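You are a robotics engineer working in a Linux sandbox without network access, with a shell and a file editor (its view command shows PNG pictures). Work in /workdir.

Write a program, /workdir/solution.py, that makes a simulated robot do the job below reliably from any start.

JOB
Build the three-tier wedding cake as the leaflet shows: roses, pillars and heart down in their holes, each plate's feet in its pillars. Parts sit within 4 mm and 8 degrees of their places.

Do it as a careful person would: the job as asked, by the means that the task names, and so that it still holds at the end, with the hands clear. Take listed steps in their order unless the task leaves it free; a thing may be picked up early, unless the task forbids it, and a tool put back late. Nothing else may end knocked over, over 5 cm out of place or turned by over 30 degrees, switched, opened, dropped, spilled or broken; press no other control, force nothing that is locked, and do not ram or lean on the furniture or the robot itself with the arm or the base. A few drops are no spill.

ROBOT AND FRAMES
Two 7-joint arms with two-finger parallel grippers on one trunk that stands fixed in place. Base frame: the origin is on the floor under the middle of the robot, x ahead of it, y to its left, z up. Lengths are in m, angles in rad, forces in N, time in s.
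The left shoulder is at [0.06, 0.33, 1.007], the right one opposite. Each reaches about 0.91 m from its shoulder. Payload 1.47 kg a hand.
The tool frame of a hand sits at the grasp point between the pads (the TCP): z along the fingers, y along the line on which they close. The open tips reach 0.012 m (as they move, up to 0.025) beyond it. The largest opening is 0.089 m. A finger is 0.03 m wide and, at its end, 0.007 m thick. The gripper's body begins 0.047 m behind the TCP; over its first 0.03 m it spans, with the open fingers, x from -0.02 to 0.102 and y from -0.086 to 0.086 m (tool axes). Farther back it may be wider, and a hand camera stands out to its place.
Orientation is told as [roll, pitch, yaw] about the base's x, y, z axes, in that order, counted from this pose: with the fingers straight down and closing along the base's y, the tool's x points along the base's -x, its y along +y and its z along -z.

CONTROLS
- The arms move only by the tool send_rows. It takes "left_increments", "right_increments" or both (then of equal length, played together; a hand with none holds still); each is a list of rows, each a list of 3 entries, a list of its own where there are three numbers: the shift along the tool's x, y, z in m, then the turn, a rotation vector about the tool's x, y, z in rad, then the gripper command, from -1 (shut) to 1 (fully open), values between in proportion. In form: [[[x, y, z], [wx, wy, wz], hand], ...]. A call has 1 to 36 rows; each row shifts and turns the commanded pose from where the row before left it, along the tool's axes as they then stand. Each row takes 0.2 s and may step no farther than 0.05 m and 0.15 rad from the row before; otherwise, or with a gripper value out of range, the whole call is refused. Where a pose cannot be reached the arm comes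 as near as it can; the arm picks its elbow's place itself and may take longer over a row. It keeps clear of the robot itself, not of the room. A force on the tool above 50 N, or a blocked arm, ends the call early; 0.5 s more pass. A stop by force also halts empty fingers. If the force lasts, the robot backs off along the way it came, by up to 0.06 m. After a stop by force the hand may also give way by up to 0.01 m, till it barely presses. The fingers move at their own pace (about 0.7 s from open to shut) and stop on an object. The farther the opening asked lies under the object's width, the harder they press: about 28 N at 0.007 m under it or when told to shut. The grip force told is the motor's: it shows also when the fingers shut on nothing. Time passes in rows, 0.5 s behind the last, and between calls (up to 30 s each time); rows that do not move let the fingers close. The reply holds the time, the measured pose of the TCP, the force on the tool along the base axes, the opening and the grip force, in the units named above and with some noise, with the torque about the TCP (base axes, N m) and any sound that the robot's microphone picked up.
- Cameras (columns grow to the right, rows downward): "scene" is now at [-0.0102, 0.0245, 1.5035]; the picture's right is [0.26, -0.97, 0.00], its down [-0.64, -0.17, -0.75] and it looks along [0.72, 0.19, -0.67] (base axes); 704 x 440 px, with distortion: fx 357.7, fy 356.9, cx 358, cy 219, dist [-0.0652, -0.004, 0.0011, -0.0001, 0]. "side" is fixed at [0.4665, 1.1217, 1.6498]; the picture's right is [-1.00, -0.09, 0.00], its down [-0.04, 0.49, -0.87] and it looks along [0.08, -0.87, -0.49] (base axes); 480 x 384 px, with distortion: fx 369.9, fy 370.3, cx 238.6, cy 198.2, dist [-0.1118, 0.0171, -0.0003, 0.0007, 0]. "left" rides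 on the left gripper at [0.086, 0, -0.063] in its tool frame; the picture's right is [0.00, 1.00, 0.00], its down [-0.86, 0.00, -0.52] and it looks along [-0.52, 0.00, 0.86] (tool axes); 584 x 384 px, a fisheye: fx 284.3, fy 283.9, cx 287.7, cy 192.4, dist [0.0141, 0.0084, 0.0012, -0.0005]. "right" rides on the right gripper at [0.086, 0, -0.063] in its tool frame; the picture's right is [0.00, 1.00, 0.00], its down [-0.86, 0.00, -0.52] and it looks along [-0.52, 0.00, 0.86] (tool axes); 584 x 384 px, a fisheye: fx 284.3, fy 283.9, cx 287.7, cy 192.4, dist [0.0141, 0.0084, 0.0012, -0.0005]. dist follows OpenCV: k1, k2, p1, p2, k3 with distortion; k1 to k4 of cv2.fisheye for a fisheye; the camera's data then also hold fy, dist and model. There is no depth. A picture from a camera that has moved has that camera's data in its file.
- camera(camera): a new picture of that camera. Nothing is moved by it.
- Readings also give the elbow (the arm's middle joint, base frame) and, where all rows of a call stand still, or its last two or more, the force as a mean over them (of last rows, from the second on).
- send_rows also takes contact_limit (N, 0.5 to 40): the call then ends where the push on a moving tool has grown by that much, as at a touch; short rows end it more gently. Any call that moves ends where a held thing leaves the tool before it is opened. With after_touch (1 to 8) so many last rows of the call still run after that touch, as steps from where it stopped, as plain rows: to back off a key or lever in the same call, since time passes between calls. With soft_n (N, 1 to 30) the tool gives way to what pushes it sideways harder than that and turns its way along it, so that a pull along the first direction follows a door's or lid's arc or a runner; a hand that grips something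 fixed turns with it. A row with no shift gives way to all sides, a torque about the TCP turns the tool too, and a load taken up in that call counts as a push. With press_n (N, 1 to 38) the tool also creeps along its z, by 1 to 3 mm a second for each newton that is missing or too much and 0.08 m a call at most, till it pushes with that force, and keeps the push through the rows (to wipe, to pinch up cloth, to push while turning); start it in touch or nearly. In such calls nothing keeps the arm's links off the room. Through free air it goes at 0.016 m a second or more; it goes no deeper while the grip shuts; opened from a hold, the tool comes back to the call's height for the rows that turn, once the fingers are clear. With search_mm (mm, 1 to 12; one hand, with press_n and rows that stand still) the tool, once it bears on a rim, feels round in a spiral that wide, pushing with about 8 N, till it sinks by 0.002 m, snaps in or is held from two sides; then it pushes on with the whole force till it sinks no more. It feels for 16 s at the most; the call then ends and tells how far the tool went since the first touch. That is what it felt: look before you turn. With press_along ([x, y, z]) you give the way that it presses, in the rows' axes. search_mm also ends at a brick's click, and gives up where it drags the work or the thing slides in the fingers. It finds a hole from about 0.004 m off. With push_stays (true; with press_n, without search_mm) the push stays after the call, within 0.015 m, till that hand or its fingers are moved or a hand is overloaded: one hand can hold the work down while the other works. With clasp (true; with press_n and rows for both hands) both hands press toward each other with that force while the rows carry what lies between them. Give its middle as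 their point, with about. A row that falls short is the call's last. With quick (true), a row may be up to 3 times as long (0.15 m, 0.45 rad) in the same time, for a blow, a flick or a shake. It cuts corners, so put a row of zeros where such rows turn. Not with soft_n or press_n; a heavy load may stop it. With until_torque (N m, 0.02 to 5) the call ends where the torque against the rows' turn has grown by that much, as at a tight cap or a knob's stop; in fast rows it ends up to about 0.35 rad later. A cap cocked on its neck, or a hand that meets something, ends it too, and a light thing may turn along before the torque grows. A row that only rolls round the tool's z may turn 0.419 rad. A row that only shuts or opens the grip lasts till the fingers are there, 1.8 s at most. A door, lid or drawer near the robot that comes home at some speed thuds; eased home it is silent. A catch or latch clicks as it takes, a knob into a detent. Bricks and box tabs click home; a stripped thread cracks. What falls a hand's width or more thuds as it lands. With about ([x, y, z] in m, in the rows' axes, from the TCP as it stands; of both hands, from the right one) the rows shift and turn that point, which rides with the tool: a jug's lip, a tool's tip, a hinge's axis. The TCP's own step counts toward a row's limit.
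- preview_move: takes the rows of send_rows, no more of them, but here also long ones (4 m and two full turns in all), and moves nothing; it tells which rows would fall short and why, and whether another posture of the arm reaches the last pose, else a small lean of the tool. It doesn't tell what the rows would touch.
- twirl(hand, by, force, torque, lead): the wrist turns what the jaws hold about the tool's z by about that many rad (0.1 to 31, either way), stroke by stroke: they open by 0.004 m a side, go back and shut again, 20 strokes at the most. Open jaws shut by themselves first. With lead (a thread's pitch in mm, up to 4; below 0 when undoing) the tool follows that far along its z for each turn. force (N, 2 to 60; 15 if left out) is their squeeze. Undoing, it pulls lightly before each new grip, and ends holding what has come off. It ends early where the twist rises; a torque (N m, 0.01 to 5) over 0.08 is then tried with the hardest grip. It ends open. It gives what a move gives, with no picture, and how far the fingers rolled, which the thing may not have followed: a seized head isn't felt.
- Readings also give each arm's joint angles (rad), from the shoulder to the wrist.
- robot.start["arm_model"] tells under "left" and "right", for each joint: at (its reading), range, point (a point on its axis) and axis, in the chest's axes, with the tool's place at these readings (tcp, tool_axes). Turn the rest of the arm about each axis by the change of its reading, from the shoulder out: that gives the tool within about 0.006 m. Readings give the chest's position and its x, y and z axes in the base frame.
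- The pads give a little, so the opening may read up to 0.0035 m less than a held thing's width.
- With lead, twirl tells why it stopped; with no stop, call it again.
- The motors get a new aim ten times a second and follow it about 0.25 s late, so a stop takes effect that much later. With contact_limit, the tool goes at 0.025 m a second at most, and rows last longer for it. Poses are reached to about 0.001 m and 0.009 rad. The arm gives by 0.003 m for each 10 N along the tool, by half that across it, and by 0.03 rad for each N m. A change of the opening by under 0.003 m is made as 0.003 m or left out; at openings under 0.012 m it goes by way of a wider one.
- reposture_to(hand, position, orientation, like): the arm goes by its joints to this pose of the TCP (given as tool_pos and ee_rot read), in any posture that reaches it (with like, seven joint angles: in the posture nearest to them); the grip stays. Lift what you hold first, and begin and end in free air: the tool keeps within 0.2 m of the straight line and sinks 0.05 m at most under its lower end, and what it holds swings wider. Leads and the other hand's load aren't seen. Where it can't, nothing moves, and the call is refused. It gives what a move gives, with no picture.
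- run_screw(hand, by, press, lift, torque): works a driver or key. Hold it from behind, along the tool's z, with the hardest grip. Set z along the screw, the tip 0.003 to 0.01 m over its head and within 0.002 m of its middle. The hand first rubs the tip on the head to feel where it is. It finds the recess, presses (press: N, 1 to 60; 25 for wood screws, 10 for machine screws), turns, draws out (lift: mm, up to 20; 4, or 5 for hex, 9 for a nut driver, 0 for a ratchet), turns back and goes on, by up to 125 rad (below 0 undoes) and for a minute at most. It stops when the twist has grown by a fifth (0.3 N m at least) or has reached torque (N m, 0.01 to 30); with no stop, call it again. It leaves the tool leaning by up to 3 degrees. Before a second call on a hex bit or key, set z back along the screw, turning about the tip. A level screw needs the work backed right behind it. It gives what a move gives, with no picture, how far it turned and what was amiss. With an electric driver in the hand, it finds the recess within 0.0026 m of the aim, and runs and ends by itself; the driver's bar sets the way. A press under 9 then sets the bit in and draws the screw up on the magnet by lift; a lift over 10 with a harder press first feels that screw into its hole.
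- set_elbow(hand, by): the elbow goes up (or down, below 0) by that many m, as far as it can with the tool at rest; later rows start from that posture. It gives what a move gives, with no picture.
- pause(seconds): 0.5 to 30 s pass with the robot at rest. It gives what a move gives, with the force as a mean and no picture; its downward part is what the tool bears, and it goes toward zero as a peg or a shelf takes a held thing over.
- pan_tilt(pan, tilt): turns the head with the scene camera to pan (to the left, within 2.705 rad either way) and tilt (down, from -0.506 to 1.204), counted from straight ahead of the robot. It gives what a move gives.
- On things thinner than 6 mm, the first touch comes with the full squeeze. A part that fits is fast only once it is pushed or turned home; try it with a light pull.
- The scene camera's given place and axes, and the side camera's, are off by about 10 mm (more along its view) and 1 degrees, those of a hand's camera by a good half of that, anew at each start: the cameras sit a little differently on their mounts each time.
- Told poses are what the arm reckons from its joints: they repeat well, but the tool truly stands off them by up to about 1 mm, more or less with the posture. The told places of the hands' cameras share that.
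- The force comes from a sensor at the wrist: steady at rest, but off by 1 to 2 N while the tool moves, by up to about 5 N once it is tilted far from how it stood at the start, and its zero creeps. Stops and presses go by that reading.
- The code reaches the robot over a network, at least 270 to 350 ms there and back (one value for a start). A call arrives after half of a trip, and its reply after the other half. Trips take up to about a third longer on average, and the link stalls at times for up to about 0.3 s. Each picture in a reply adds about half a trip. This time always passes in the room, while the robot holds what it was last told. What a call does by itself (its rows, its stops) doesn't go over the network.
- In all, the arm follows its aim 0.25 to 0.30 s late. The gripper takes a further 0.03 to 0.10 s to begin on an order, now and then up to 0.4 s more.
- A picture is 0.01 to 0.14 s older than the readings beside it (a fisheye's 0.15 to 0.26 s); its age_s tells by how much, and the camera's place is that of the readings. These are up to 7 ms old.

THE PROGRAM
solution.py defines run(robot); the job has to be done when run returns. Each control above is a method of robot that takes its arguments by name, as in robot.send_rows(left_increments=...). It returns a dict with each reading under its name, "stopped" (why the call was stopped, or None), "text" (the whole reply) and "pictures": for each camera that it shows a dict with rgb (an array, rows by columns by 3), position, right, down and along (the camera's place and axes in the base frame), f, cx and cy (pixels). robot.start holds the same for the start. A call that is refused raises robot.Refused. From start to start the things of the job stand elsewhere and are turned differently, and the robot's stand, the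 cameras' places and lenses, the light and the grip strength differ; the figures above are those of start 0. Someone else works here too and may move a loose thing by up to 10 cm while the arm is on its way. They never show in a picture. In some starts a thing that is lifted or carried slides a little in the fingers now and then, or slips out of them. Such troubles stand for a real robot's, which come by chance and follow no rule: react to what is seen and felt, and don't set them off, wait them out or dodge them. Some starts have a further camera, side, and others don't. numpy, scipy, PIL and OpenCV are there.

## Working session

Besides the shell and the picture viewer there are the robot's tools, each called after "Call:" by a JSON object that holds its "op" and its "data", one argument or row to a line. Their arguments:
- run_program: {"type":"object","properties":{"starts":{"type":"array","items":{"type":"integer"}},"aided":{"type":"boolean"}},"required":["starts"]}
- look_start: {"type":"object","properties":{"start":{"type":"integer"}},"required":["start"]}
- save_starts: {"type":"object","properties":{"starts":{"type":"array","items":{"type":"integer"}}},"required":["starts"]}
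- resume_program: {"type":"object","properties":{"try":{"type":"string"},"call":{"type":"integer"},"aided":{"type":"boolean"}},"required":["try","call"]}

Start 0 reads:
clock: 0.0
left_tool_pos: [0.3417, 0.6145, 1.0454]
left_ee_rot: [0.0, 0.0, 0.0]
left_force: [0.0, 0.0, 0.0]
left_moment: [0.0, 0.0, 0.0]
left_finger_gap: 0.089
left_grasp_force: 0.0
left_joint angles: [-0.948, -0.269, 0.138, 2.091, 0.037, 1.318, 2.318]
left_elbow: [0.0499, 0.303, 1.303]
right_tool_pos: [0.4343, -0.1593, 1.0479]
right_ee_rot: [-0.002, -0.002, 0.0]
right_force: [0.0, 0.0, 0.0]
right_moment: [0.0, 0.0, 0.0]
right_finger_gap: 0.089
right_grasp_force: 0.0
right_joint angles: [1.497, -0.403, -0.894, 2.039, -0.319, 1.375, -2.433]
right_elbow: [0.0941, -0.418, 1.2889]
chest position: [0.0, -0.0001, 1.007]
chest axes: [[1.0, -0.0004, 0.0], [0.0004, 1.0, 0.0], [0.0, 0.0, 1.0]]
head pan, tilt: [0.26, 0.73]
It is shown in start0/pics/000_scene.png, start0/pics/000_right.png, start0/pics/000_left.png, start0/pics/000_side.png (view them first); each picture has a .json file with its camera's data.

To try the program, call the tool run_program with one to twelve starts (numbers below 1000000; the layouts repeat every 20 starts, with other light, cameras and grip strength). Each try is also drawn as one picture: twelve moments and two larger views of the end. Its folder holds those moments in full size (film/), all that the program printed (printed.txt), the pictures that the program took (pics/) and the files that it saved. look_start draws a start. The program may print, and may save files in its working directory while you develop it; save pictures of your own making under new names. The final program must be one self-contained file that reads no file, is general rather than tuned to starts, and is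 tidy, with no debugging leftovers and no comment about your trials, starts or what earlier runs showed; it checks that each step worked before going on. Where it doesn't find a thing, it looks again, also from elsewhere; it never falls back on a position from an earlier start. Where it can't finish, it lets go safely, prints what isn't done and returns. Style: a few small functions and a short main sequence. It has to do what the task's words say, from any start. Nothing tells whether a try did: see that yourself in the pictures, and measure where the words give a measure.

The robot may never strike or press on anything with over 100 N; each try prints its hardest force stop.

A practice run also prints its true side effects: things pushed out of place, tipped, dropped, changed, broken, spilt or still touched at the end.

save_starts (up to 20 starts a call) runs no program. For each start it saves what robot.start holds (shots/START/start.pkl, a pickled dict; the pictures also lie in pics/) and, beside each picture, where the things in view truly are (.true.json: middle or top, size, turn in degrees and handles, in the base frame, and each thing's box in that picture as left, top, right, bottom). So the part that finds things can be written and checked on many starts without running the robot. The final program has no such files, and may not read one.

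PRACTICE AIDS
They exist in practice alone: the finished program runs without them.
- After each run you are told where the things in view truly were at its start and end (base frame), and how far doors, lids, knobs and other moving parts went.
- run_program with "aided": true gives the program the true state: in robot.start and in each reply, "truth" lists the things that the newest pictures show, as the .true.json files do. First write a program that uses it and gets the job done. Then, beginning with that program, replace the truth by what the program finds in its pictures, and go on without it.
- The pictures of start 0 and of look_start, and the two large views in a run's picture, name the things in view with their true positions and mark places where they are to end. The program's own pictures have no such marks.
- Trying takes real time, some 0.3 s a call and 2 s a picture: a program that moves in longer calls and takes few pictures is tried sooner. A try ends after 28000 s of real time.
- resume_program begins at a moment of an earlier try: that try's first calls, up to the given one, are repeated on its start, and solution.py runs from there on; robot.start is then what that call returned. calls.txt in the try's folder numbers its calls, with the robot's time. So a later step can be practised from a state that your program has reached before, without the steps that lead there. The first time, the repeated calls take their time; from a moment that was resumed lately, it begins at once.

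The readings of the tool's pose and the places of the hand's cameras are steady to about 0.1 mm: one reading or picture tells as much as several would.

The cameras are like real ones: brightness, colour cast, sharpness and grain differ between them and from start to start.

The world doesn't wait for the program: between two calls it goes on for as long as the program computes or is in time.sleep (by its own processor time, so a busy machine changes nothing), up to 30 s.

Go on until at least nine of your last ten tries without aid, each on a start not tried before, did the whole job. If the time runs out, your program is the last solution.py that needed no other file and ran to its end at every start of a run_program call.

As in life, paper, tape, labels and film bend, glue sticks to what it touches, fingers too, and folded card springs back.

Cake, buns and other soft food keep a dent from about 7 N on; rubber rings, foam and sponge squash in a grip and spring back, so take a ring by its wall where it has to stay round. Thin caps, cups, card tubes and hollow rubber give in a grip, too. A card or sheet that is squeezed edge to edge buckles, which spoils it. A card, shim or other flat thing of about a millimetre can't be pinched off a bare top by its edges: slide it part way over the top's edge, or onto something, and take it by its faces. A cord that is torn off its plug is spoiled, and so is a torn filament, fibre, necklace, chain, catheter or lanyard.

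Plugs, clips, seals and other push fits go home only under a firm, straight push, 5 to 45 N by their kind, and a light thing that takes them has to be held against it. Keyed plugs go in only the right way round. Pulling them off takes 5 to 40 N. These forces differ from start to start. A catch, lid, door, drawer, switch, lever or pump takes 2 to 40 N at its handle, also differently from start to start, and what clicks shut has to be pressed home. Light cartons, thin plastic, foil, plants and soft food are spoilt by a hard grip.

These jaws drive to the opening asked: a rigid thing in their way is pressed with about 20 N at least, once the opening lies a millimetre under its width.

```bash
cd /workdir; ls -laR . | head -50; cat start0/pics/*.json; nproc; free -g; python3 -c "import cv2, scipy, numpy; print(cv2.__version__, scipy.__version__, numpy.__version__)"; pip list 2>/dev/null
```

```text
.:
total 16
drwxr-xr-x  4 agent agent 4096 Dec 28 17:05 .
drwxr-xr-x 22 root  root  4096 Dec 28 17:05 ..
drwxr-xr-x  2 agent agent 4096 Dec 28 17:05 pics
drwxr-xr-x  3 agent agent 4096 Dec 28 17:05 start0

./pics:
total 8
drwxr-xr-x 2 agent agent 4096 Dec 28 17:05 .
drwxr-xr-x 4 agent agent 4096 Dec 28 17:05 ..

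./start0:
total 12
drwxr-xr-x 3 agent agent 4096 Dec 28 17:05 .
drwxr-xr-x 4 agent agent 4096 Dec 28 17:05 ..
drwxr-xr-x 2 agent agent 4096 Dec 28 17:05 pics

./start0/pics:
total 1284
drwxr-xr-x 2 agent agent   4096 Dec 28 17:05 .
drwxr-xr-x 3 agent agent   4096 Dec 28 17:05 ..
-rw-r--r-- 1 agent agent    270 Jan  1  1970 000_left.json
-rw-r--r-- 1 agent agent 329182 Jan  1  1970 000_left.png
-rw-r--r-- 1 agent agent    271 Jan  1  1970 000_right.json
-rw-r--r-- 1 agent agent 305346 Jan  1  1970 000_right.png
-rw-r--r-- 1 agent agent    278 Jan  1  1970 000_scene.json
-rw-r--r-- 1 agent agent 395477 Jan  1  1970 000_scene.png
-rw-r--r-- 1 agent agent    277 Jan  1  1970 000_side.json
-rw-r--r-- 1 agent agent 251529 Jan  1  1970 000_side.png
{"position": [0.2552, 0.6149, 1.109], "right": [0.0001, 1.0, -0.0012], "down": [0.8557, 0.0006, 0.5173], "along": [0.5173, -0.001, -0.8557], "f": 284.3, "cx": 287.7, "cy": 192.4, "fy": 283.9, "dist": [0.0141, 0.0084, 0.0012, -0.0005], "model": "fisheye", "age_s": 0.255}{"position": [0.3476, -0.1582, 1.1113], "right": [0.0006, 1.0, -0.0031], "down": [0.855, 0.0011, 0.5186], "along": [0.5186, -0.0029, -0.855], "f": 284.3, "cx": 287.7, "cy": 192.4, "fy": 283.9, "dist": [0.0141, 0.0084, 0.0012, -0.0005], "model": "fisheye", "age_s": 0.192}{"position": [-0.0102, 0.0245, 1.5035], "right": [0.2569, -0.9664, 0.0], "down": [-0.6442, -0.1712, -0.7454], "along": [0.7204, 0.1915, -0.6666], "f": 357.7, "cx": 358.0, "cy": 219.0, "fy": 356.9, "dist": [-0.0652, -0.004, 0.0011, -0.0001, 0], "model": "radial", "age_s": 0.039}{"position": [0.4665, 1.1217, 1.6498], "right": [-0.9959, -0.0904, 0.0], "down": [-0.0446, 0.4919, -0.8695], "along": [0.0786, -0.8659, -0.494], "f": 369.9, "cx": 238.6, "cy": 198.2, "fy": 370.3, "dist": [-0.1118, 0.0171, -0.0003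, 0.0007, 0], "model": "radial", "age_s": 0.029}2
               total        used        free      shared  buff/cache   available
Mem:               3           0           3           0           0           3
Swap:              0           0           0
4.12.0 1.16.1 2.3.5
```

View /workdir/start0/pics/000_scene.png

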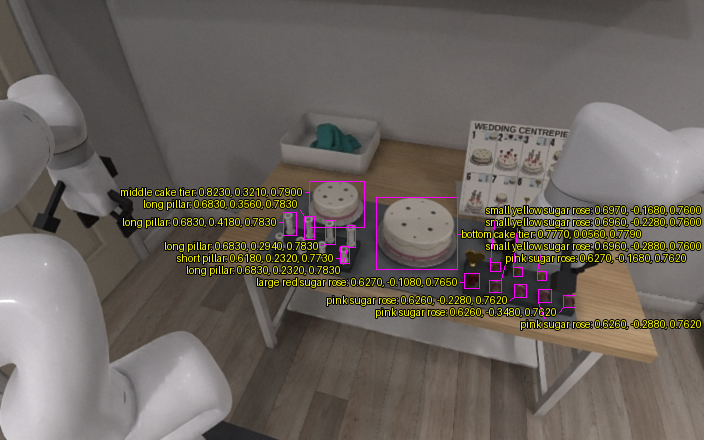

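View /workdir/start0/pics/000_right.png

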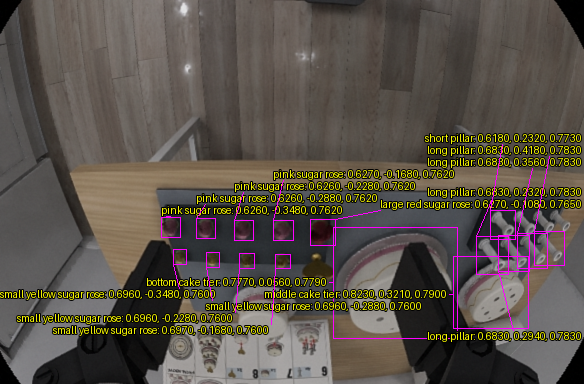

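View /workdir/start0/pics/000_left.png

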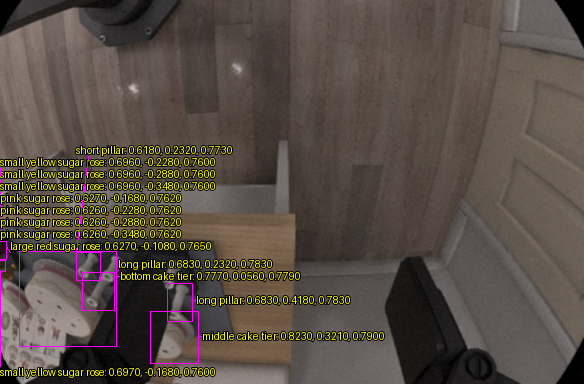

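View /workdir/start0/pics/000_side.png

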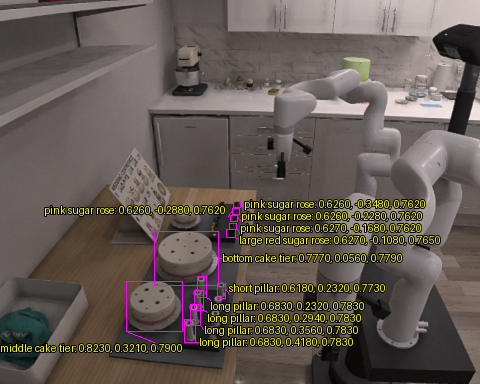

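Call:
{"op": "save_starts", "data": {
  "starts": [0,1,2,3,4,5,6,7,8,9,10,11,12,13,14,15,16,17,18,19]
}}

```text
shots/0: start.pkl, pics/000_scene.true.json, pics/000_right.true.json, pics/000_left.true.json, pics/000_side.true.json
shots/1: start.pkl, pics/000_scene.true.json, pics/000_right.true.json, pics/000_left.true.json, pics/000_side.true.json
shots/2: start.pkl, pics/000_scene.true.json, pics/000_right.true.json, pics/000_left.true.json, pics/000_side.true.json
shots/3: start.pkl, pics/000_scene.true.json, pics/000_right.true.json, pics/000_left.true.json, pics/000_side.true.json
shots/4: start.pkl, pics/000_scene.true.json, pics/000_right.true.json, pics/000_left.true.json, pics/000_side.true.json
shots/5: start.pkl, pics/000_scene.true.json, pics/000_right.true.json, pics/000_left.true.json, pics/000_side.true.json
shots/6: start.pkl, pics/000_scene.true.json, pics/000_right.true.json, pics/000_left.true.json, pics/000_side.true.json
shots/7: start.pkl, pics/000_scene.true.json, pics/000_right.true.json, pics/000_left.true.json, pics/000_side.true.json
shots/8: start.pkl, pics/000_scene.true.json, pics/000_right.true.json, pics/000_left.true.json, pics/000_side.true.json
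shots/9: start.pkl, pics/000_scene.true.json, pics/000_right.true.json, pics/000_left.true.json, pics/000_side.true.json
shots/10: start.pkl, pics/000_scene.true.json, pics/000_right.true.json, pics/000_left.true.json, pics/000_side.true.json
shots/11: start.pkl, pics/000_scene.true.json, pics/000_right.true.json, pics/000_left.true.json, pics/000_side.true.json
shots/12: start.pkl, pics/000_scene.true.json, pics/000_right.true.json, pics/000_left.true.json, pics/000_side.true.json
shots/13: start.pkl, pics/000_scene.true.json, pics/000_right.true.json, pics/000_left.true.json, pics/000_side.true.json
shots/14: start.pkl, pics/000_scene.true.json, pics/000_right.true.json, pics/000_left.true.json, pics/000_side.true.json
shots/15: start.pkl, pics/000_scene.true.json, pics/000_right.true.json, pics/000_left.true.json, pics/000_side.true.json
shots/16: start.pkl, pics/000_scene.true.json, pics/000_right.true.json, pics/000_left.true.json, pics/000_side.true.json
shots/17: start.pkl, pics/000_scene.true.json, pics/000_right.true.json, pics/000_left.true.json, pics/000_side.true.json
shots/18: start.pkl, pics/000_scene.true.json, pics/000_right.true.json, pics/000_left.true.json, pics/000_side.true.json
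shots/19: start.pkl, pics/000_scene.true.json, pics/000_right.true.json, pics/000_left.true.json, pics/000_side.true.json
```

Call:
{"op": "look_start", "data": {
  "start": 1
}}

```text
clock: 0.0
left_tool_pos: [0.4318, 0.1664, 1.0191]
left_ee_rot: [0.0, 0.0, -0.002]
left_force: [0.0, 0.0, 0.0]
left_moment: [0.0, 0.0, 0.0]
left_finger_gap: 0.0888
left_grasp_force: 0.1
left_joint angles: [0.688, -0.25, -0.246, 2.143, -0.065, 1.243, -2.674]
left_elbow: [0.0511, 0.354, 1.304]
right_tool_pos: [0.3549, -0.6011, 1.0281]
right_ee_rot: [0.002, 0.0, 0.002]
right_force: [0.0, 0.0, 0.0]
right_moment: [0.0, 0.0, 0.0]
right_finger_gap: 0.0888
right_grasp_force: 0.1
right_joint angles: [-0.908, -0.264, 0.147, 2.136, 0.04, 1.269, 2.361]
right_elbow: [0.05, -0.3041, 1.3028]
chest position: [0.0, 0.0001, 1.0069]
chest axes: [[1.0, -0.0004, 0.0], [0.0004, 1.0, 0.0], [0.0, 0.0, 1.0]]
head pan, tilt: [0.087, 0.812]
pictures: runs/002_start1/pics/000_scene.png, runs/002_start1/pics/000_right.png, runs/002_start1/pics/000_left.png, runs/002_start1/pics/000_side.png
```

```bash
cd /workdir; ls shots/0 shots/0/pics; cat shots/0/pics/000_scene.true.json; echo; cat shots/0/pics/000_right.true.json; echo; python3 -c "
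import pickle
s=pickle.load(open('shots/0/start.pkl','rb'))
for k,v in s.items():
    if k=='pictures':
        for c,p in v.items(): print(c,{a:(b if a!='rgb' else b.shape) for a,b in p.items()})
    else: print(k,v)
"
```

```text
shots/0:
pics
start.pkl

shots/0/pics:
000_left.json
000_left.png
000_left.true.json
000_right.json
000_right.png
000_right.true.json
000_scene.json
000_scene.png
000_scene.true.json
000_side.json
000_side.png
000_side.true.json
{"time_s": 0.0, "things": [{"name": "bottom cake tier", "centre": [0.777, 0.056, 0.779], "size": [0.24, 0.24, 0.083], "yaw": -90.0, "tilt": 0, "foot_top_z": [0.738, 0.821], "box": [376, 197, 457, 269]}, {"name": "pink sugar rose", "centre": [0.626, -0.348, 0.762], "size": [0.032, 0.032, 0.041], "yaw": -90.0, "tilt": 0, "foot_top_z": [0.741, 0.782], "box": [563, 295, 575, 307]}, {"name": "pink sugar rose", "centre": [0.626, -0.288, 0.762], "size": [0.032, 0.032, 0.041], "yaw": -90.0, "tilt": 0, "foot_top_z": [0.741, 0.782], "box": [538, 289, 551, 302]}, {"name": "pink sugar rose", "centre": [0.626, -0.228, 0.762], "size": [0.032, 0.032, 0.041], "yaw": -90.0, "tilt": 0, "foot_top_z": [0.741, 0.782], "box": [514, 284, 526, 297]}, {"name": "pink sugar rose", "centre": [0.627, -0.168, 0.762], "size": [0.032, 0.032, 0.041], "yaw": -90.0, "tilt": 0, "foot_top_z": [0.741, 0.782], "box": [489, 280, 501, 292]}, {"name": "large red sugar rose", "centre": [0.627, -0.108, 0.765], "size": [0.042, 0.042, 0.048], "yaw": -90.0, "tilt": 0, "foot_top_z": [0.741, 0.789], "box": [464, 273, 479, 288]}, {"name": "long pillar", "centre": [0.683, 0.232, 0.783], "size": [0.026, 0.026, 0.088], "yaw": -90.0, "tilt": 0, "foot_top_z": [0.739, 0.827], "box": [347, 225, 355, 247]}, {"name": "long pillar", "centre": [0.683, 0.294, 0.783], "size": [0.026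, 0.026, 0.088], "yaw": -90.0, "tilt": 0, "foot_top_z": [0.739, 0.827], "box": [325, 220, 335, 244]}, {"name": "long pillar", "centre": [0.683, 0.356, 0.783], "size": [0.026, 0.026, 0.088], "yaw": -90.0, "tilt": 0, "foot_top_z": [0.739, 0.827], "box": [304, 216, 314, 239]}, {"name": "long pillar", "centre": [0.683, 0.418, 0.783], "size": [0.026, 0.026, 0.088], "yaw": -90.0, "tilt": 0, "foot_top_z": [0.739, 0.827], "box": [283, 212, 296, 235]}, {"name": "middle cake tier", "centre": [0.823, 0.321, 0.79], "size": [0.172, 0.172, 0.066], "yaw": -90.0, "tilt": 0, "foot_top_z": [0.757, 0.823], "box": [309, 181, 364, 227]}, {"name": "small yellow sugar rose", "centre": [0.696, -0.348, 0.76], "size": [0.027, 0.027, 0.038], "yaw": -90.0, "tilt": 0, "foot_top_z": [0.741, 0.778]}, {"name": "small yellow sugar rose", "centre": [0.696, -0.288, 0.76], "size": [0.027, 0.027, 0.038], "yaw": -90.0, "tilt": 0, "foot_top_z": [0.741, 0.778], "box": [537, 271, 546, 280]}, {"name": "small yellow sugar rose", "centre": [0.696, -0.228, 0.76], "size": [0.027, 0.027, 0.038], "yaw": -90.0, "tilt": 0, "foot_top_z": [0.741, 0.778], "box": [513, 267, 522, 276]}, {"name": "small yellow sugar rose", "centre": [0.697, -0.168, 0.76], "size": [0.027, 0.027, 0.038], "yaw": -90.0, "tilt": 0, "foot_top_z": [0.741, 0.778], "box": [490, 262, 500, 271]}, {"name": "short pillar", "centre": [0.618, 0.232, 0.773], "size": [0.024, 0.024, 0.068], "yaw": -90.0, "tilt": 0, "foot_top_z": [0.739, 0.807], "box": [340, 246, 349, 263]}]}
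{"time_s": 0.0, "things": [{"name": "bottom cake tier", "centre": [0.777, 0.056, 0.779], "size": [0.24, 0.24, 0.083], "yaw": -90.0, "tilt": 0, "foot_top_z": [0.738, 0.821], "box": [333, 227, 457, 338]}, {"name": "pink sugar rose", "centre": [0.626, -0.348, 0.762], "size": [0.032, 0.032, 0.041], "yaw": -90.0, "tilt": 0, "foot_top_z": [0.741, 0.782], "box": [161, 217, 180, 237]}, {"name": "pink sugar rose", "centre": [0.626, -0.288, 0.762], "size": [0.032, 0.032, 0.041], "yaw": -90.0, "tilt": 0, "foot_top_z": [0.741, 0.782], "box": [196, 218, 215, 238]}, {"name": "pink sugar rose", "centre": [0.626, -0.228, 0.762], "size": [0.032, 0.032, 0.041], "yaw": -90.0, "tilt": 0, "foot_top_z": [0.741, 0.782], "box": [234, 220, 253, 240]}, {"name": "pink sugar rose", "centre": [0.627, -0.168, 0.762], "size": [0.032, 0.032, 0.041], "yaw": -90.0, "tilt": 0, "foot_top_z": [0.741, 0.782], "box": [273, 220, 293, 240]}, {"name": "large red sugar rose", "centre": [0.627, -0.108, 0.765], "size": [0.042, 0.042, 0.048], "yaw": -90.0, "tilt": 0, "foot_top_z": [0.741, 0.789], "box": [310, 219, 335, 245]}, {"name": "long pillar", "centre": [0.683, 0.232, 0.783], "size": [0.026, 0.026, 0.088], "yaw": -90.0, "tilt": 0, "foot_top_z": [0.739, 0.827], "box": [476, 236, 508, 274]}, {"name": "long pillar", "centre": [0.683, 0.294, 0.783], "size": [0.026, 0.026, 0.088], "yaw": -90.0, "tilt": 0, "foot_top_z": [0.739, 0.827], "box": [498, 235, 529, 271]}, {"name": "long pillar", "centre": [0.683, 0.356, 0.783], "size": [0.026, 0.026, 0.088], "yaw": -90.0, "tilt": 0, "foot_top_z": [0.739, 0.827], "box": [517, 233, 547, 268]}, {"name": "long pillar", "centre": [0.683, 0.418, 0.783], "size": [0.026, 0.026, 0.088], "yaw": -90.0, "tilt": 0, "foot_top_z": [0.739, 0.827], "box": [534, 231, 564, 265]}, {"name": "middle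 cake tier", "centre": [0.823, 0.321, 0.79], "size": [0.172, 0.172, 0.066], "yaw": -90.0, "tilt": 0, "foot_top_z": [0.757, 0.823], "box": [453, 256, 528, 328]}, {"name": "small yellow sugar rose", "centre": [0.696, -0.348, 0.76], "size": [0.027, 0.027, 0.038], "yaw": -90.0, "tilt": 0, "foot_top_z": [0.741, 0.778], "box": [173, 249, 186, 264]}, {"name": "small yellow sugar rose", "centre": [0.696, -0.288, 0.76], "size": [0.027, 0.027, 0.038], "yaw": -90.0, "tilt": 0, "foot_top_z": [0.741, 0.778], "box": [206, 252, 219, 267]}, {"name": "small yellow sugar rose", "centre": [0.696, -0.228, 0.76], "size": [0.027, 0.027, 0.038], "yaw": -90.0, "tilt": 0, "foot_top_z": [0.741, 0.778], "box": [239, 253, 254, 268]}, {"name": "small yellow sugar rose", "centre": [0.697, -0.168, 0.76], "size": [0.027, 0.027, 0.038], "yaw": -90.0, "tilt": 0, "foot_top_z": [0.741, 0.778], "box": [275, 254, 290, 268]}, {"name": "short pillar", "centre": [0.618, 0.232, 0.773], "size": [0.024, 0.024, 0.068], "yaw": -90.0, "tilt": 0, "foot_top_z": [0.739, 0.807], "box": [490, 210, 515, 239]}]}
stopped None
text clock: 0.0
left_tool_pos: [0.3417, 0.6145, 1.0454]
left_ee_rot: [0.0, 0.0, 0.0]
left_force: [0.0, 0.0, 0.0]
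left_moment: [0.0, 0.0, 0.0]
left_finger_gap: 0.089
left_grasp_force: 0.0
left_joint angles: [-0.948, -0.269, 0.138, 2.091, 0.037, 1.318, 2.318]
left_elbow: [0.0499, 0.303, 1.303]
right_tool_pos: [0.4343, -0.1593, 1.0479]
right_ee_rot: [-0.002, -0.002, 0.0]
right_force: [0.0, 0.0, 0.0]
right_moment: [0.0, 0.0, 0.0]
right_finger_gap: 0.089
right_grasp_force: 0.0
right_joint angles: [1.497, -0.403, -0.894, 2.039, -0.319, 1.375, -2.433]
right_elbow: [0.0941, -0.418, 1.2889]
chest position: [0.0, -0.0001, 1.007]
chest axes: [[1.0, -0.0004, 0.0], [0.0004, 1.0, 0.0], [0.0, 0.0, 1.0]]
head pan, tilt: [0.26, 0.73]
clock 0.0
left_tool_pos [0.3417, 0.6145, 1.0454]
left_ee_rot [0.0, 0.0, 0.0]
left_force [0.0, 0.0, 0.0]
left_moment [0.0, 0.0, 0.0]
left_finger_gap 0.089
left_grasp_force 0.0
left_joint angles [-0.948, -0.269, 0.138, 2.091, 0.037, 1.318, 2.318]
left_elbow [0.0499, 0.303, 1.303]
right_tool_pos [0.4343, -0.1593, 1.0479]
right_ee_rot [-0.002, -0.002, 0.0]
right_force [0.0, 0.0, 0.0]
right_moment [0.0, 0.0, 0.0]
right_finger_gap 0.089
right_grasp_force 0.0
right_joint angles [1.497, -0.403, -0.894, 2.039, -0.319, 1.375, -2.433]
right_elbow [0.0941, -0.418, 1.2889]
chest position [0.0, -0.0001, 1.007]
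chest axes [[1.0, -0.0004, 0.0], [0.0004, 1.0, 0.0], [0.0, 0.0, 1.0]]
head pan, tilt [0.26, 0.73]
scene {'position': array([-0.0102,  0.0245,  1.5035]), 'right': array([ 0.2569, -0.9664,  0.    ]), 'down': array([-0.6442, -0.1712, -0.7454]), 'along': array([ 0.7204,  0.1915, -0.6666]), 'f': 357.7, 'cx': 358.0, 'cy': 219.0, 'fy': 356.9, 'dist': array([-0.0652, -0.004 ,  0.0011, -0.0001,  0.    ]), 'model': 'radial', 'age_s': 0.039, 'rgb': (440, 704, 3)}
right {'position': array([ 0.3476, -0.1582,  1.1113]), 'right': array([ 6.0e-04,  1.0e+00, -3.1e-03]), 'down': array([0.855 , 0.0011, 0.5186]), 'along': array([ 0.5186, -0.0029, -0.855 ]), 'f': 284.3, 'cx': 287.7, 'cy': 192.4, 'fy': 283.9, 'dist': array([ 0.0141,  0.0084,  0.0012, -0.0005]), 'model': 'fisheye', 'age_s': 0.192, 'rgb': (384, 584, 3)}
left {'position': array([0.2552, 0.6149, 1.109 ]), 'right': array([ 1.0e-04,  1.0e+00, -1.2e-03]), 'down': array([8.557e-01, 6.000e-04, 5.173e-01]), 'along': array([ 0.5173, -0.001 , -0.8557]), 'f': 284.3, 'cx': 287.7, 'cy': 192.4, 'fy': 283.9, 'dist': array([ 0.0141,  0.0084,  0.0012, -0.0005]), 'model': 'fisheye', 'age_s': 0.255, 'rgb': (384, 584, 3)}
side {'position': array([0.4665, 1.1217, 1.6498]), 'right': array([-0.9959, -0.0904,  0.    ]), 'down': array([-0.0446,  0.4919, -0.8695]), 'along': array([ 0.0786, -0.8659, -0.494 ]), 'f': 369.9, 'cx': 238.6, 'cy': 198.2, 'fy': 370.3, 'dist': array([-0.1118,  0.0171, -0.0003,  0.0007,  0.    ]), 'model': 'radial', 'age_s': 0.029, 'rgb': (384, 480, 3)}
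arm_model {'left': {'at': [-0.94719, -0.26913, 0.13701, 2.09108, 0.03718, 1.31772, 2.31745], 'range': [[-3.05433, 3.05433], [-2.02458, 2.05949], [-3.05433, 3.05433], [-0.05236, 3.15905], [-3.05433, 3.05433], [-1.65806, 3.10669], [-3.05433, 3.05433]], 'point': [[0.06, 0.33, 0.0], [0.06, 0.33, 0.0], [0.0145, 0.2668, 0.2825], [0.0496, 0.3033, 0.2963], [0.29, 0.559, 0.2854], [0.29, 0.559, 0.2854], [0.3416, 0.6148, 0.1884]], 'axis': [[0.0, 0.0, -1.0], [-0.8118, 0.5839, 0.0], [0.1553, 0.2159, -0.964], [-0.7273, 0.6854, 0.0363], [-0.6573, -0.7107, 0.2507], [-0.7341, 0.679, 0.0003], [0.0004, 0.0001, 1.0]], 'slides': [False, False, False, False, False, False, False], 'tcp': [0.3415, 0.6147, 0.0386], 'tool_axes': [[-1.0, -0.0002, 0.0004], [-0.0002, 1.0, -0.0001], [-0.0004, -0.0001, -1.0]]}, 'right': {'at': [1.49732, -0.40352, -0.89396, 2.03837, -0.31974, 1.37497, -2.43212], 'range': [[-3.05433, 3.05433], [-2.02458, 2.05949], [-3.05433, 3.05433], [-0.05236, 3.15905], [-3.05433, 3.05433], [-1.65806, 3.10669], [-3.05433, 3.05433]], 'point': [[0.06, -0.33, 0.0], [0.06, -0.33, 0.0], [0.0516, -0.4448, 0.2695], [0.0946, -0.4176, 0.2824], [0.3763, -0.208, 0.2878], [0.3763, -0.208, 0.2878], [0.4341, -0.1587, 0.1908]], 'axis': [[0.0, 0.0, 1.0], [-0.9973, 0.0734, 0.0], [-0.0288, -0.3917, 0.9197], [-0.572, 0.761, 0.3062], [0.7447, 0.6382, -0.195], [-0.6511, 0.759, -0.0022], [0.0011, -0.002, -1.0]], 'slides': [False, False, False, False, False, False, False], 'tcp': [0.4343, -0.159, 0.041], 'tool_axes': [[-1.0, 0.0004, -0.0011], [0.0004, 1.0, -0.002], [0.0011, -0.002, -1.0]]}}
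```

View /workdir/runs/002_start1/pics/000_scene.png

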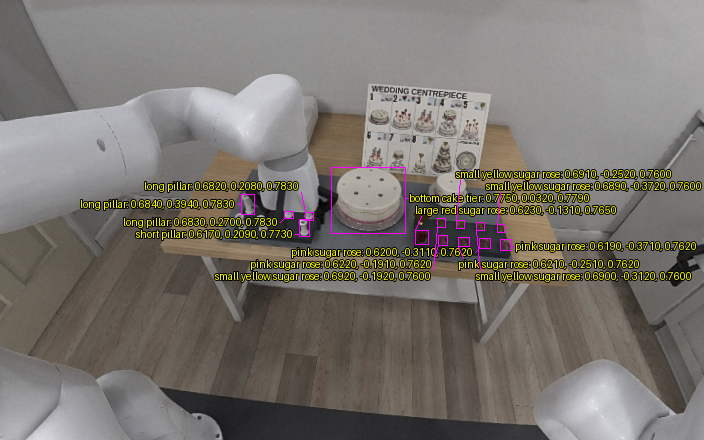

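```bash
cd /workdir; mkdir -p dev; cat > dev/mont.py <<'E'
import pickle,cv2,numpy as np,json
ims=[]
for s in range(20):
    d=pickle.load(open(f'shots/{s}/start.pkl','rb'))
    im=d['pictures']['scene']['rgb'][:,:,::-1].copy()
    cv2.putText(im,str(s),(5,25),0,1,(0,0,255),2)
    ims.append(cv2.resize(im,None,fx=.6,fy=.6,interpolation=cv2.INTER_AREA))
    th={}
    for c in d['pictures']:
        for t in json.load(open(f'shots/{s}/pics/000_{c}.true.json'))['things']:
            th[(t['name'],tuple(t['centre']))]=t
    print(s,list(d['pictures']),d['left_tool_pos'],d['right_tool_pos'],d['head pan, tilt'],d['chest position'])
    for k in sorted(th):
        t=th[k]
        if 'tier' in k[0] or 'heart' in k[0] or 'red' in k[0] or not ('rose' in k[0] or 'pillar' in k[0]): print('    ',t['name'],t['centre'],t['size'],t['yaw'],t['foot_top_z'])
cv2.imwrite('dev/m.png',np.vstack([np.hstack(ims[i*4:i*4+4]) for i in range(5)]))
E
python3 dev/mont.py
```

```text
0 ['scene', 'right', 'left', 'side'] [0.3417, 0.6145, 1.0454] [0.4343, -0.1593, 1.0479] [0.26, 0.73] [0.0, -0.0001, 1.007]
     bottom cake tier [0.777, 0.056, 0.779] [0.24, 0.24, 0.083] -90.0 [0.738, 0.821]
     large red sugar rose [0.627, -0.108, 0.765] [0.042, 0.042, 0.048] -90.0 [0.741, 0.789]
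     middle cake tier [0.823, 0.321, 0.79] [0.172, 0.172, 0.066] -90.0 [0.757, 0.823]
1 ['scene', 'right', 'left', 'side'] [0.4318, 0.1664, 1.0191] [0.3549, -0.6011, 1.0281] [0.087, 0.812] [0.0, 0.0001, 1.0069]
     bottom cake tier [0.775, 0.032, 0.779] [0.24, 0.24, 0.083] -91.0 [0.738, 0.821]
     large red sugar rose [0.623, -0.131, 0.765] [0.042, 0.042, 0.048] -91.0 [0.741, 0.789]
     middle cake tier [0.823, 0.296, 0.79] [0.172, 0.172, 0.066] -91.0 [0.757, 0.823]
2 ['scene', 'right', 'left', 'side'] [0.345, 0.6116, 1.048] [0.4477, -0.6713, 1.0321] [0.065, 0.787] [0.0001, 0.0001, 1.007]
     bottom cake tier [0.784, 0.051, 0.779] [0.24, 0.24, 0.083] -88.0 [0.738, 0.821]
     large red sugar rose [0.639, -0.118, 0.765] [0.042, 0.042, 0.048] -88.0 [0.741, 0.789]
     middle cake tier [0.821, 0.317, 0.79] [0.172, 0.172, 0.066] -88.0 [0.757, 0.823]
3 ['scene', 'right', 'left', 'side'] [0.4091, 0.2185, 1.0472] [0.4083, -0.2186, 1.058] [-0.047, 0.744] [0.0, 0.0, 1.007]
     bottom cake tier [0.776, 0.03, 0.779] [0.24, 0.24, 0.083] -92.0 [0.738, 0.821]
     large red sugar rose [0.621, -0.13, 0.765] [0.042, 0.042, 0.048] -92.0 [0.741, 0.789]
     middle cake tier [0.829, 0.294, 0.79] [0.172, 0.172, 0.066] -92.0 [0.757, 0.823]
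4 ['scene', 'right', 'left', 'side'] [0.4349, 0.1577, 1.045] [0.4407, -0.6782, 0.9882] [0.059, 0.593] [-0.0, 0.0001, 1.0071]
     bottom cake tier [0.777, 0.035, 0.779] [0.24, 0.24, 0.083] -90.0 [0.738, 0.821]
     large red sugar rose [0.627, -0.13, 0.765] [0.042, 0.042, 0.048] -90.0 [0.741, 0.789]
     middle cake tier [0.822, 0.3, 0.79] [0.172, 0.172, 0.066] -90.0 [0.757, 0.823]
5 ['scene', 'right', 'left', 'side'] [0.3508, 0.6056, 1.034] [0.4309, -0.17, 1.0524] [0.089, 0.812] [0.0001, -0.0, 1.007]
     bottom cake tier [0.777, 0.035, 0.779] [0.24, 0.24, 0.083] -90.0 [0.738, 0.821]
     large red sugar rose [0.627, -0.13, 0.765] [0.042, 0.042, 0.048] -90.0 [0.741, 0.789]
     middle cake tier [0.822, 0.3, 0.79] [0.172, 0.172, 0.066] -90.0 [0.757, 0.823]
6 ['scene', 'right', 'left', 'side'] [0.4376, 0.6823, 0.9885] [0.4359, -0.1556, 1.0494] [0.058, 0.805] [-0.0003, -0.0002, 1.0068]
     bottom cake tier [0.777, 0.03, 0.779] [0.24, 0.24, 0.083] -89.0 [0.738, 0.821]
     large red sugar rose [0.629, -0.136, 0.765] [0.042, 0.042, 0.048] -89.0 [0.741, 0.789]
     middle cake tier [0.82, 0.296, 0.79] [0.172, 0.172, 0.066] -89.0 [0.757, 0.823]
7 ['scene', 'right', 'left', 'side'] [0.4049, 0.2243, 1.096] [0.4477, -0.6708, 1.0578] [-0.147, 0.702] [-0.0002, -0.0001, 1.007]
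     bottom cake tier [0.783, 0.051, 0.779] [0.24, 0.24, 0.083] -89.0 [0.738, 0.821]
     large red sugar rose [0.636, -0.117, 0.765] [0.042, 0.042, 0.048] -89.0 [0.741, 0.789]
     middle cake tier [0.822, 0.317, 0.79] [0.172, 0.172, 0.066] -89.0 [0.757, 0.823]
8 ['scene', 'right', 'left', 'side'] [0.3457, 0.6108, 1.065] [0.3542, -0.1666, 1.101] [-0.052, 0.836] [-0.0001, 0.0001, 1.0071]
     bottom cake tier [0.775, 0.048, 0.779] [0.24, 0.24, 0.083] -90.0 [0.738, 0.821]
     large red sugar rose [0.625, -0.118, 0.765] [0.042, 0.042, 0.048] -90.0 [0.741, 0.789]
     middle cake tier [0.819, 0.313, 0.79] [0.172, 0.172, 0.066] -90.0 [0.757, 0.823]
9 ['scene', 'right', 'left', 'side'] [0.4362, 0.6833, 0.988] [0.347, -0.1815, 1.1078] [-0.045, 0.799] [0.0, 0.0002, 1.0071]
     bottom cake tier [0.782, 0.03, 0.779] [0.24, 0.24, 0.083] -91.0 [0.738, 0.821]
     large red sugar rose [0.629, -0.132, 0.765] [0.042, 0.042, 0.048] -91.0 [0.741, 0.789]
     middle cake tier [0.833, 0.294, 0.79] [0.172, 0.172, 0.066] -91.0 [0.757, 0.823]
10 ['scene', 'right', 'left', 'side'] [0.3434, 0.613, 1.1182] [0.4499, -0.668, 1.0243] [-0.007, 0.935] [0.0001, -0.0002, 1.007]
     bottom cake tier [0.781, 0.055, 0.779] [0.24, 0.24, 0.083] -89.0 [0.738, 0.821]
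     large red sugar rose [0.634, -0.113, 0.765] [0.042, 0.042, 0.048] -89.0 [0.741, 0.789]
     middle cake tier [0.822, 0.32, 0.79] [0.172, 0.172, 0.066] -89.0 [0.757, 0.823]
11 ['scene', 'right', 'left', 'side'] [0.425, 0.1833, 1.073] [0.4491, -0.6692, 1.0585] [0.03, 0.782] [0.0001, -0.0001, 1.0071]
     bottom cake tier [0.778, 0.051, 0.779] [0.24, 0.24, 0.083] -91.0 [0.738, 0.821]
     large red sugar rose [0.627, -0.113, 0.765] [0.042, 0.042, 0.048] -91.0 [0.741, 0.789]
     middle cake tier [0.826, 0.315, 0.79] [0.172, 0.172, 0.066] -91.0 [0.757, 0.823]
12 ['scene', 'right', 'left', 'side'] [0.4136, 0.2072, 1.0522] [0.4377, -0.1499, 1.0501] [-0.012, 0.794] [0.0, 0.0, 1.0072]
     bottom cake tier [0.782, 0.041, 0.779] [0.24, 0.24, 0.083] -92.0 [0.738, 0.821]
     large red sugar rose [0.627, -0.119, 0.765] [0.042, 0.042, 0.048] -92.0 [0.741, 0.789]
     middle cake tier [0.836, 0.304, 0.79] [0.172, 0.172, 0.066] -92.0 [0.757, 0.823]
13 ['scene', 'right', 'left', 'side'] [0.3524, 0.6027, 1.026] [0.4126, -0.2092, 1.0735] [0.091, 0.644] [-0.0001, -0.0, 1.007]
     bottom cake tier [0.78, 0.03, 0.779] [0.24, 0.24, 0.083] -89.0 [0.738, 0.821]
     large red sugar rose [0.633, -0.138, 0.765] [0.042, 0.042, 0.048] -89.0 [0.741, 0.789]
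     middle cake tier [0.82, 0.296, 0.79] [0.172, 0.172, 0.066] -89.0 [0.757, 0.823]
14 ['scene', 'right', 'left', 'side'] [0.3451, 0.6112, 1.0386] [0.4409, -0.142, 1.0629] [-0.033, 0.813] [0.0001, 0.0001, 1.007]
     bottom cake tier [0.783, 0.045, 0.779] [0.24, 0.24, 0.083] -92.0 [0.738, 0.821]
     large red sugar rose [0.626, -0.113, 0.765] [0.042, 0.042, 0.048] -92.0 [0.741, 0.789]
     middle cake tier [0.839, 0.308, 0.79] [0.172, 0.172, 0.066] -92.0 [0.757, 0.823]
15 ['scene', 'right', 'left', 'side'] [0.4104, 0.2155, 1.0938] [0.4337, -0.1628, 1.0512] [-0.07, 0.831] [-0.0001, 0.0, 1.007]
     bottom cake tier [0.775, 0.021, 0.779] [0.24, 0.24, 0.083] -91.0 [0.738, 0.821]
     large red sugar rose [0.621, -0.14, 0.765] [0.042, 0.042, 0.048] -91.0 [0.741, 0.789]
     middle cake tier [0.827, 0.285, 0.79] [0.172, 0.172, 0.066] -91.0 [0.757, 0.823]
16 ['scene', 'right', 'left', 'side'] [0.3481, 0.6085, 1.0377] [0.4281, -0.1757, 1.0785] [-0.002, 0.794] [-0.0001, -0.0001, 1.007]
     bottom cake tier [0.786, 0.042, 0.779] [0.24, 0.24, 0.083] -90.0 [0.738, 0.821]
     large red sugar rose [0.637, -0.124, 0.765] [0.042, 0.042, 0.048] -90.0 [0.741, 0.789]
     middle cake tier [0.829, 0.308, 0.79] [0.172, 0.172, 0.066] -90.0 [0.757, 0.823]
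17 ['scene', 'right', 'left', 'side'] [0.3533, 0.603, 1.0277] [0.4378, -0.6817, 0.9886] [0.005, 0.766] [0.0001, -0.0001, 1.007]
     bottom cake tier [0.785, 0.027, 0.779] [0.24, 0.24, 0.083] -91.0 [0.738, 0.821]
     large red sugar rose [0.632, -0.135, 0.765] [0.042, 0.042, 0.048] -91.0 [0.741, 0.789]
     middle cake tier [0.835, 0.291, 0.79] [0.172, 0.172, 0.066] -91.0 [0.757, 0.823]
18 ['scene', 'right', 'left', 'side'] [0.4614, 0.2326, 1.0286] [0.4406, -0.6779, 1.0094] [0.005, 0.785] [-0.0, 0.0, 1.007]
     bottom cake tier [0.777, 0.035, 0.779] [0.24, 0.24, 0.083] -90.0 [0.738, 0.821]
     large red sugar rose [0.627, -0.13, 0.765] [0.042, 0.042, 0.048] -90.0 [0.741, 0.789]
     middle cake tier [0.822, 0.3, 0.79] [0.172, 0.172, 0.066] -90.0 [0.757, 0.823]
19 ['scene', 'right', 'left', 'side'] [0.3716, 0.1243, 1.0886] [0.4104, -0.2139, 1.0375] [0.105, 0.82] [0.0, -0.0, 1.0068]
     bottom cake tier [0.774, 0.04, 0.779] [0.24, 0.24, 0.083] -90.0 [0.738, 0.821]
     large red sugar rose [0.623, -0.124, 0.765] [0.042, 0.042, 0.048] -90.0 [0.741, 0.789]
     middle cake tier [0.821, 0.304, 0.79] [0.172, 0.172, 0.066] -90.0 [0.757, 0.823]
```

View /workdir/dev/m.png

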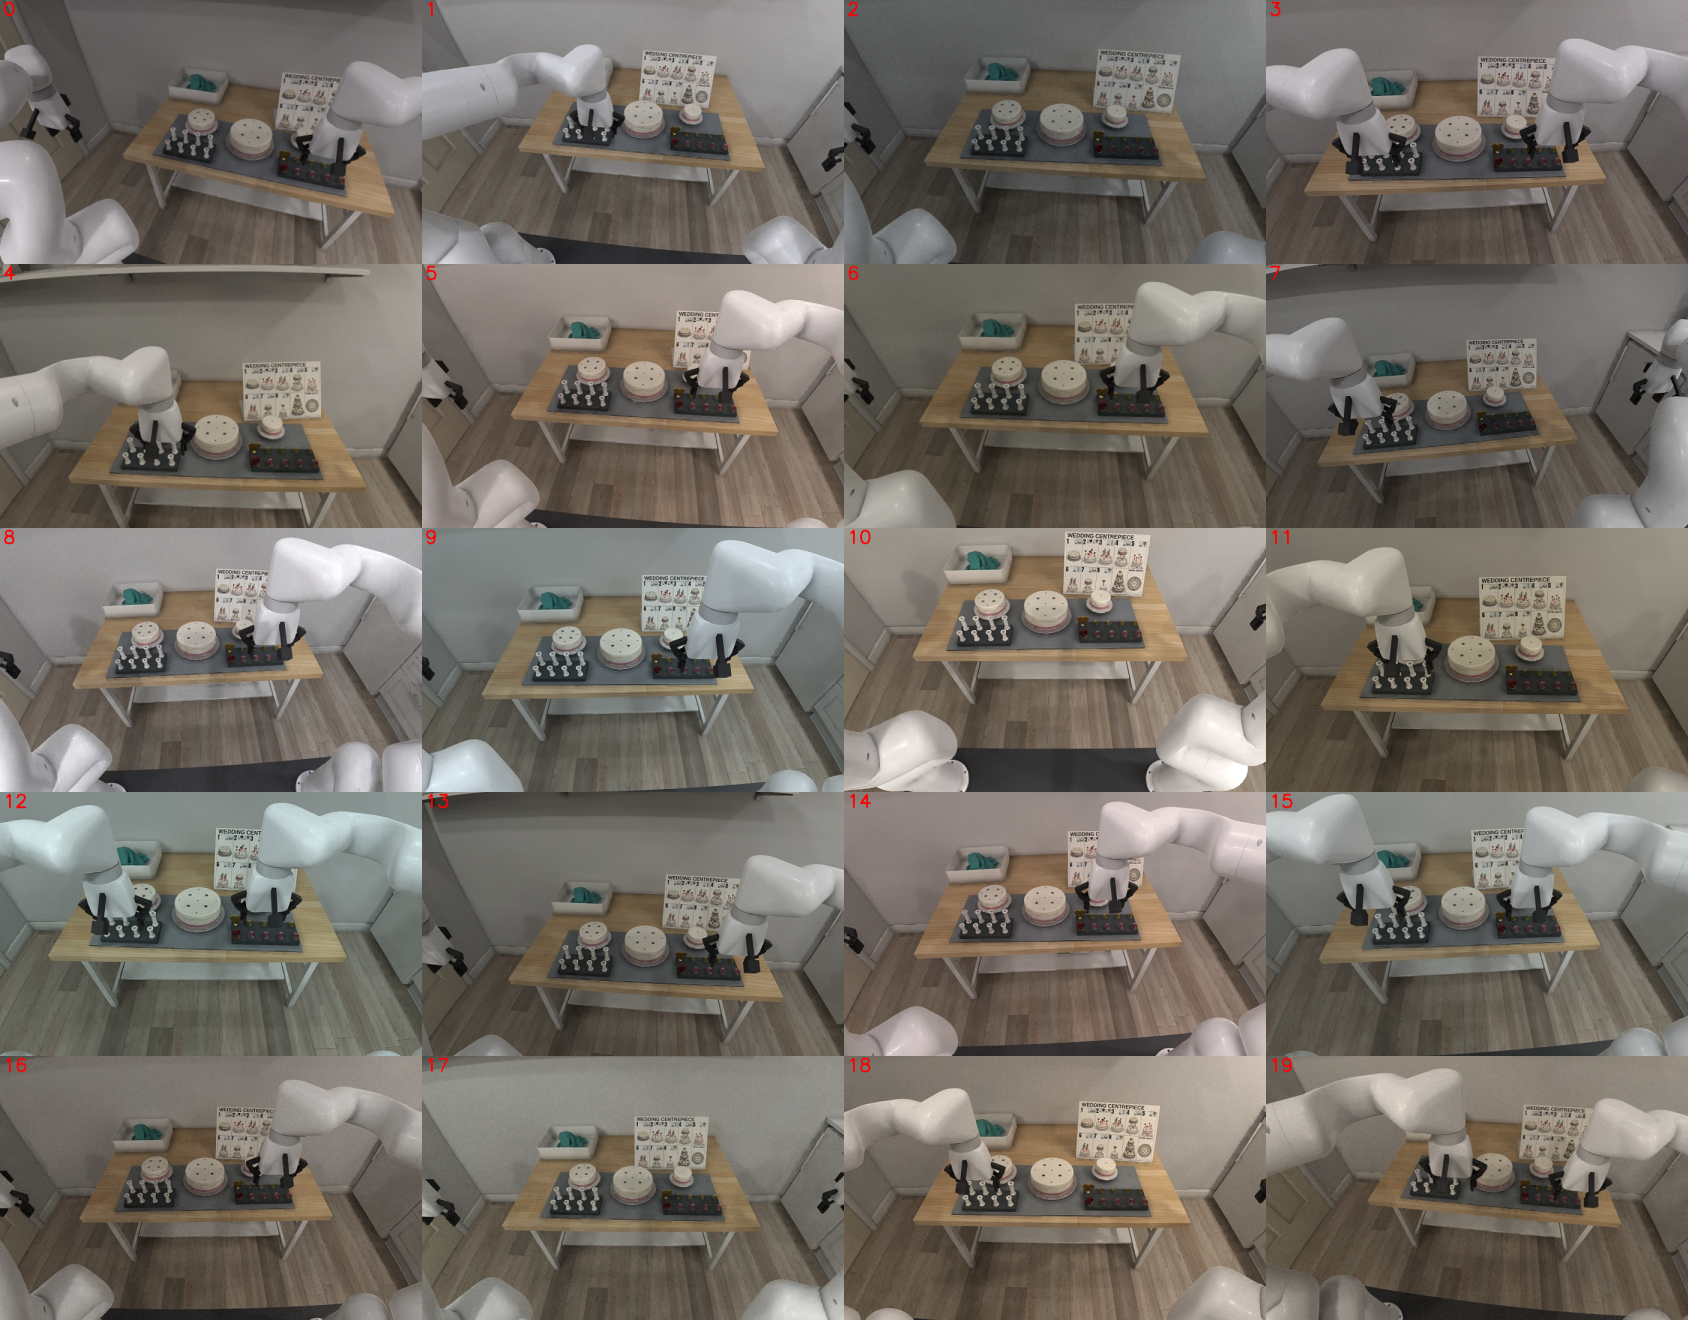

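```bash
cd /workdir; cat > dev/base.py <<'E'
import numpy as np, cv2, pickle
from scipy.spatial.transform import Rotation as Rot
DOWN=np.diag([-1.,1.,-1.])
def rpy(r=0,p=0,y=0): return Rot.from_euler('xyz',[r,p,y]).as_matrix()@DOWN
class Arm:
    def __init__(s,robot,name):
        s.robot=robot; s.name=name; s.read(robot.start); s.grip=min(1,s.gap/0.0445-1)
    def read(s,r):
        s.r=r; n=s.name
        s.p=np.array(r[n+'_tool_pos']); s.R=rpy(*r[n+'_ee_rot']); s.gap=r[n+'_finger_gap']; s.f=np.array(r[n+'_force']); s.q=np.array(r[n+'_joint angles'])
    def rows(s,p,R,step=0.045,turn=0.14,p0=None,R0=None,grip=None):
        p0=s.p if p0 is None else p0; R0=s.R if R0 is None else R0
        g=s.grip if grip is None else grip
        w=Rot.from_matrix(R0.T@R).as_rotvec(); d=np.array(p)-p0
        n=int(max(1,np.ceil(np.linalg.norm(d)/step),np.ceil(np.linalg.norm(w)/turn)))
        out=[]
        for i in range(n):
            Ri=R0@Rot.from_rotvec(w*i/n).as_matrix()
            out.append([list(map(float,Ri.T@d/n)),list(map(float,w/n)),float(g)])
        return out
    def send(s,rows,**k):
        for i in range(0,len(rows),36):
            r=s.robot.send_rows(**{s.name+'_increments':rows[i:i+36]},**k); s.read(r)
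            if r['stopped']: print('STOP',r['stopped']); break
        return r
    def go(s,p,R=None,step=0.045,turn=0.14,**k):
        R=s.R if R is None else R
        r=s.send(s.rows(p,R,step,turn),**k)
        print(s.name,'go',np.round(p,4),'err mm',np.round((s.p-p)*1000,1),'rot',np.round(Rot.from_matrix(s.R@R.T).as_rotvec(),4),'q',s.q,'f',s.f,'t',r['clock'])
        return r
    def hand(s,gap):
        s.grip=float(np.clip(gap/0.0445-1,-1,1)); r=s.send([[[0,0,0],[0,0,0],s.grip]])
        print(s.name,'gap',s.gap,r[s.name+'_grasp_force']); return r
def snap(robot,cam,name):
    r=robot.camera(camera=cam)
    pickle.dump(r,open(name+'.pkl','wb'))
    return r
E
cat dev/base.py > solution.py; cat >> solution.py <<'E'
def run(robot):
    R=Arm(robot,'right'); L=Arm(robot,'left')
    r=L.go([0.45,0.4,1.05],rpy()); print(r['text'], list(r), list(r['pictures']))
    R.go([0.6,-0.2,1.05],rpy())
    R.go([0.80,-0.2,0.98],rpy(0,-0.45,0)); snap(robot,'right','a0')
    R.go([0.86,-0.15,0.96],rpy(0,-0.55,0)); snap(robot,'right','a1')
    R.go([0.86,-0.25,0.96],rpy(0,-0.55,0)); snap(robot,'right','a2')
    R.go([0.76,-0.2,0.92],rpy(0,0,0)); snap(robot,'right','a3')
    R.go([0.64,-0.17,0.86],rpy(0,0,0)); snap(robot,'right','a4')
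    R.go([0.64,-0.17,0.95],rpy(0,0,0))
    R.go([0.76,0.035,0.92],rpy(0,0,0)); snap(robot,'right','a5')
    R.go([0.5,-0.4,1.05],rpy(0,0,0))
    L.go([0.78,0.3,0.92],rpy()); snap(robot,'left','a6')
    L.go([0.62,0.3,0.90],rpy()); snap(robot,'left','a7')
    L.go([0.45,0.5,1.05],rpy()); snap(robot,'scene','a8')
E
```

```text
(no output)
```

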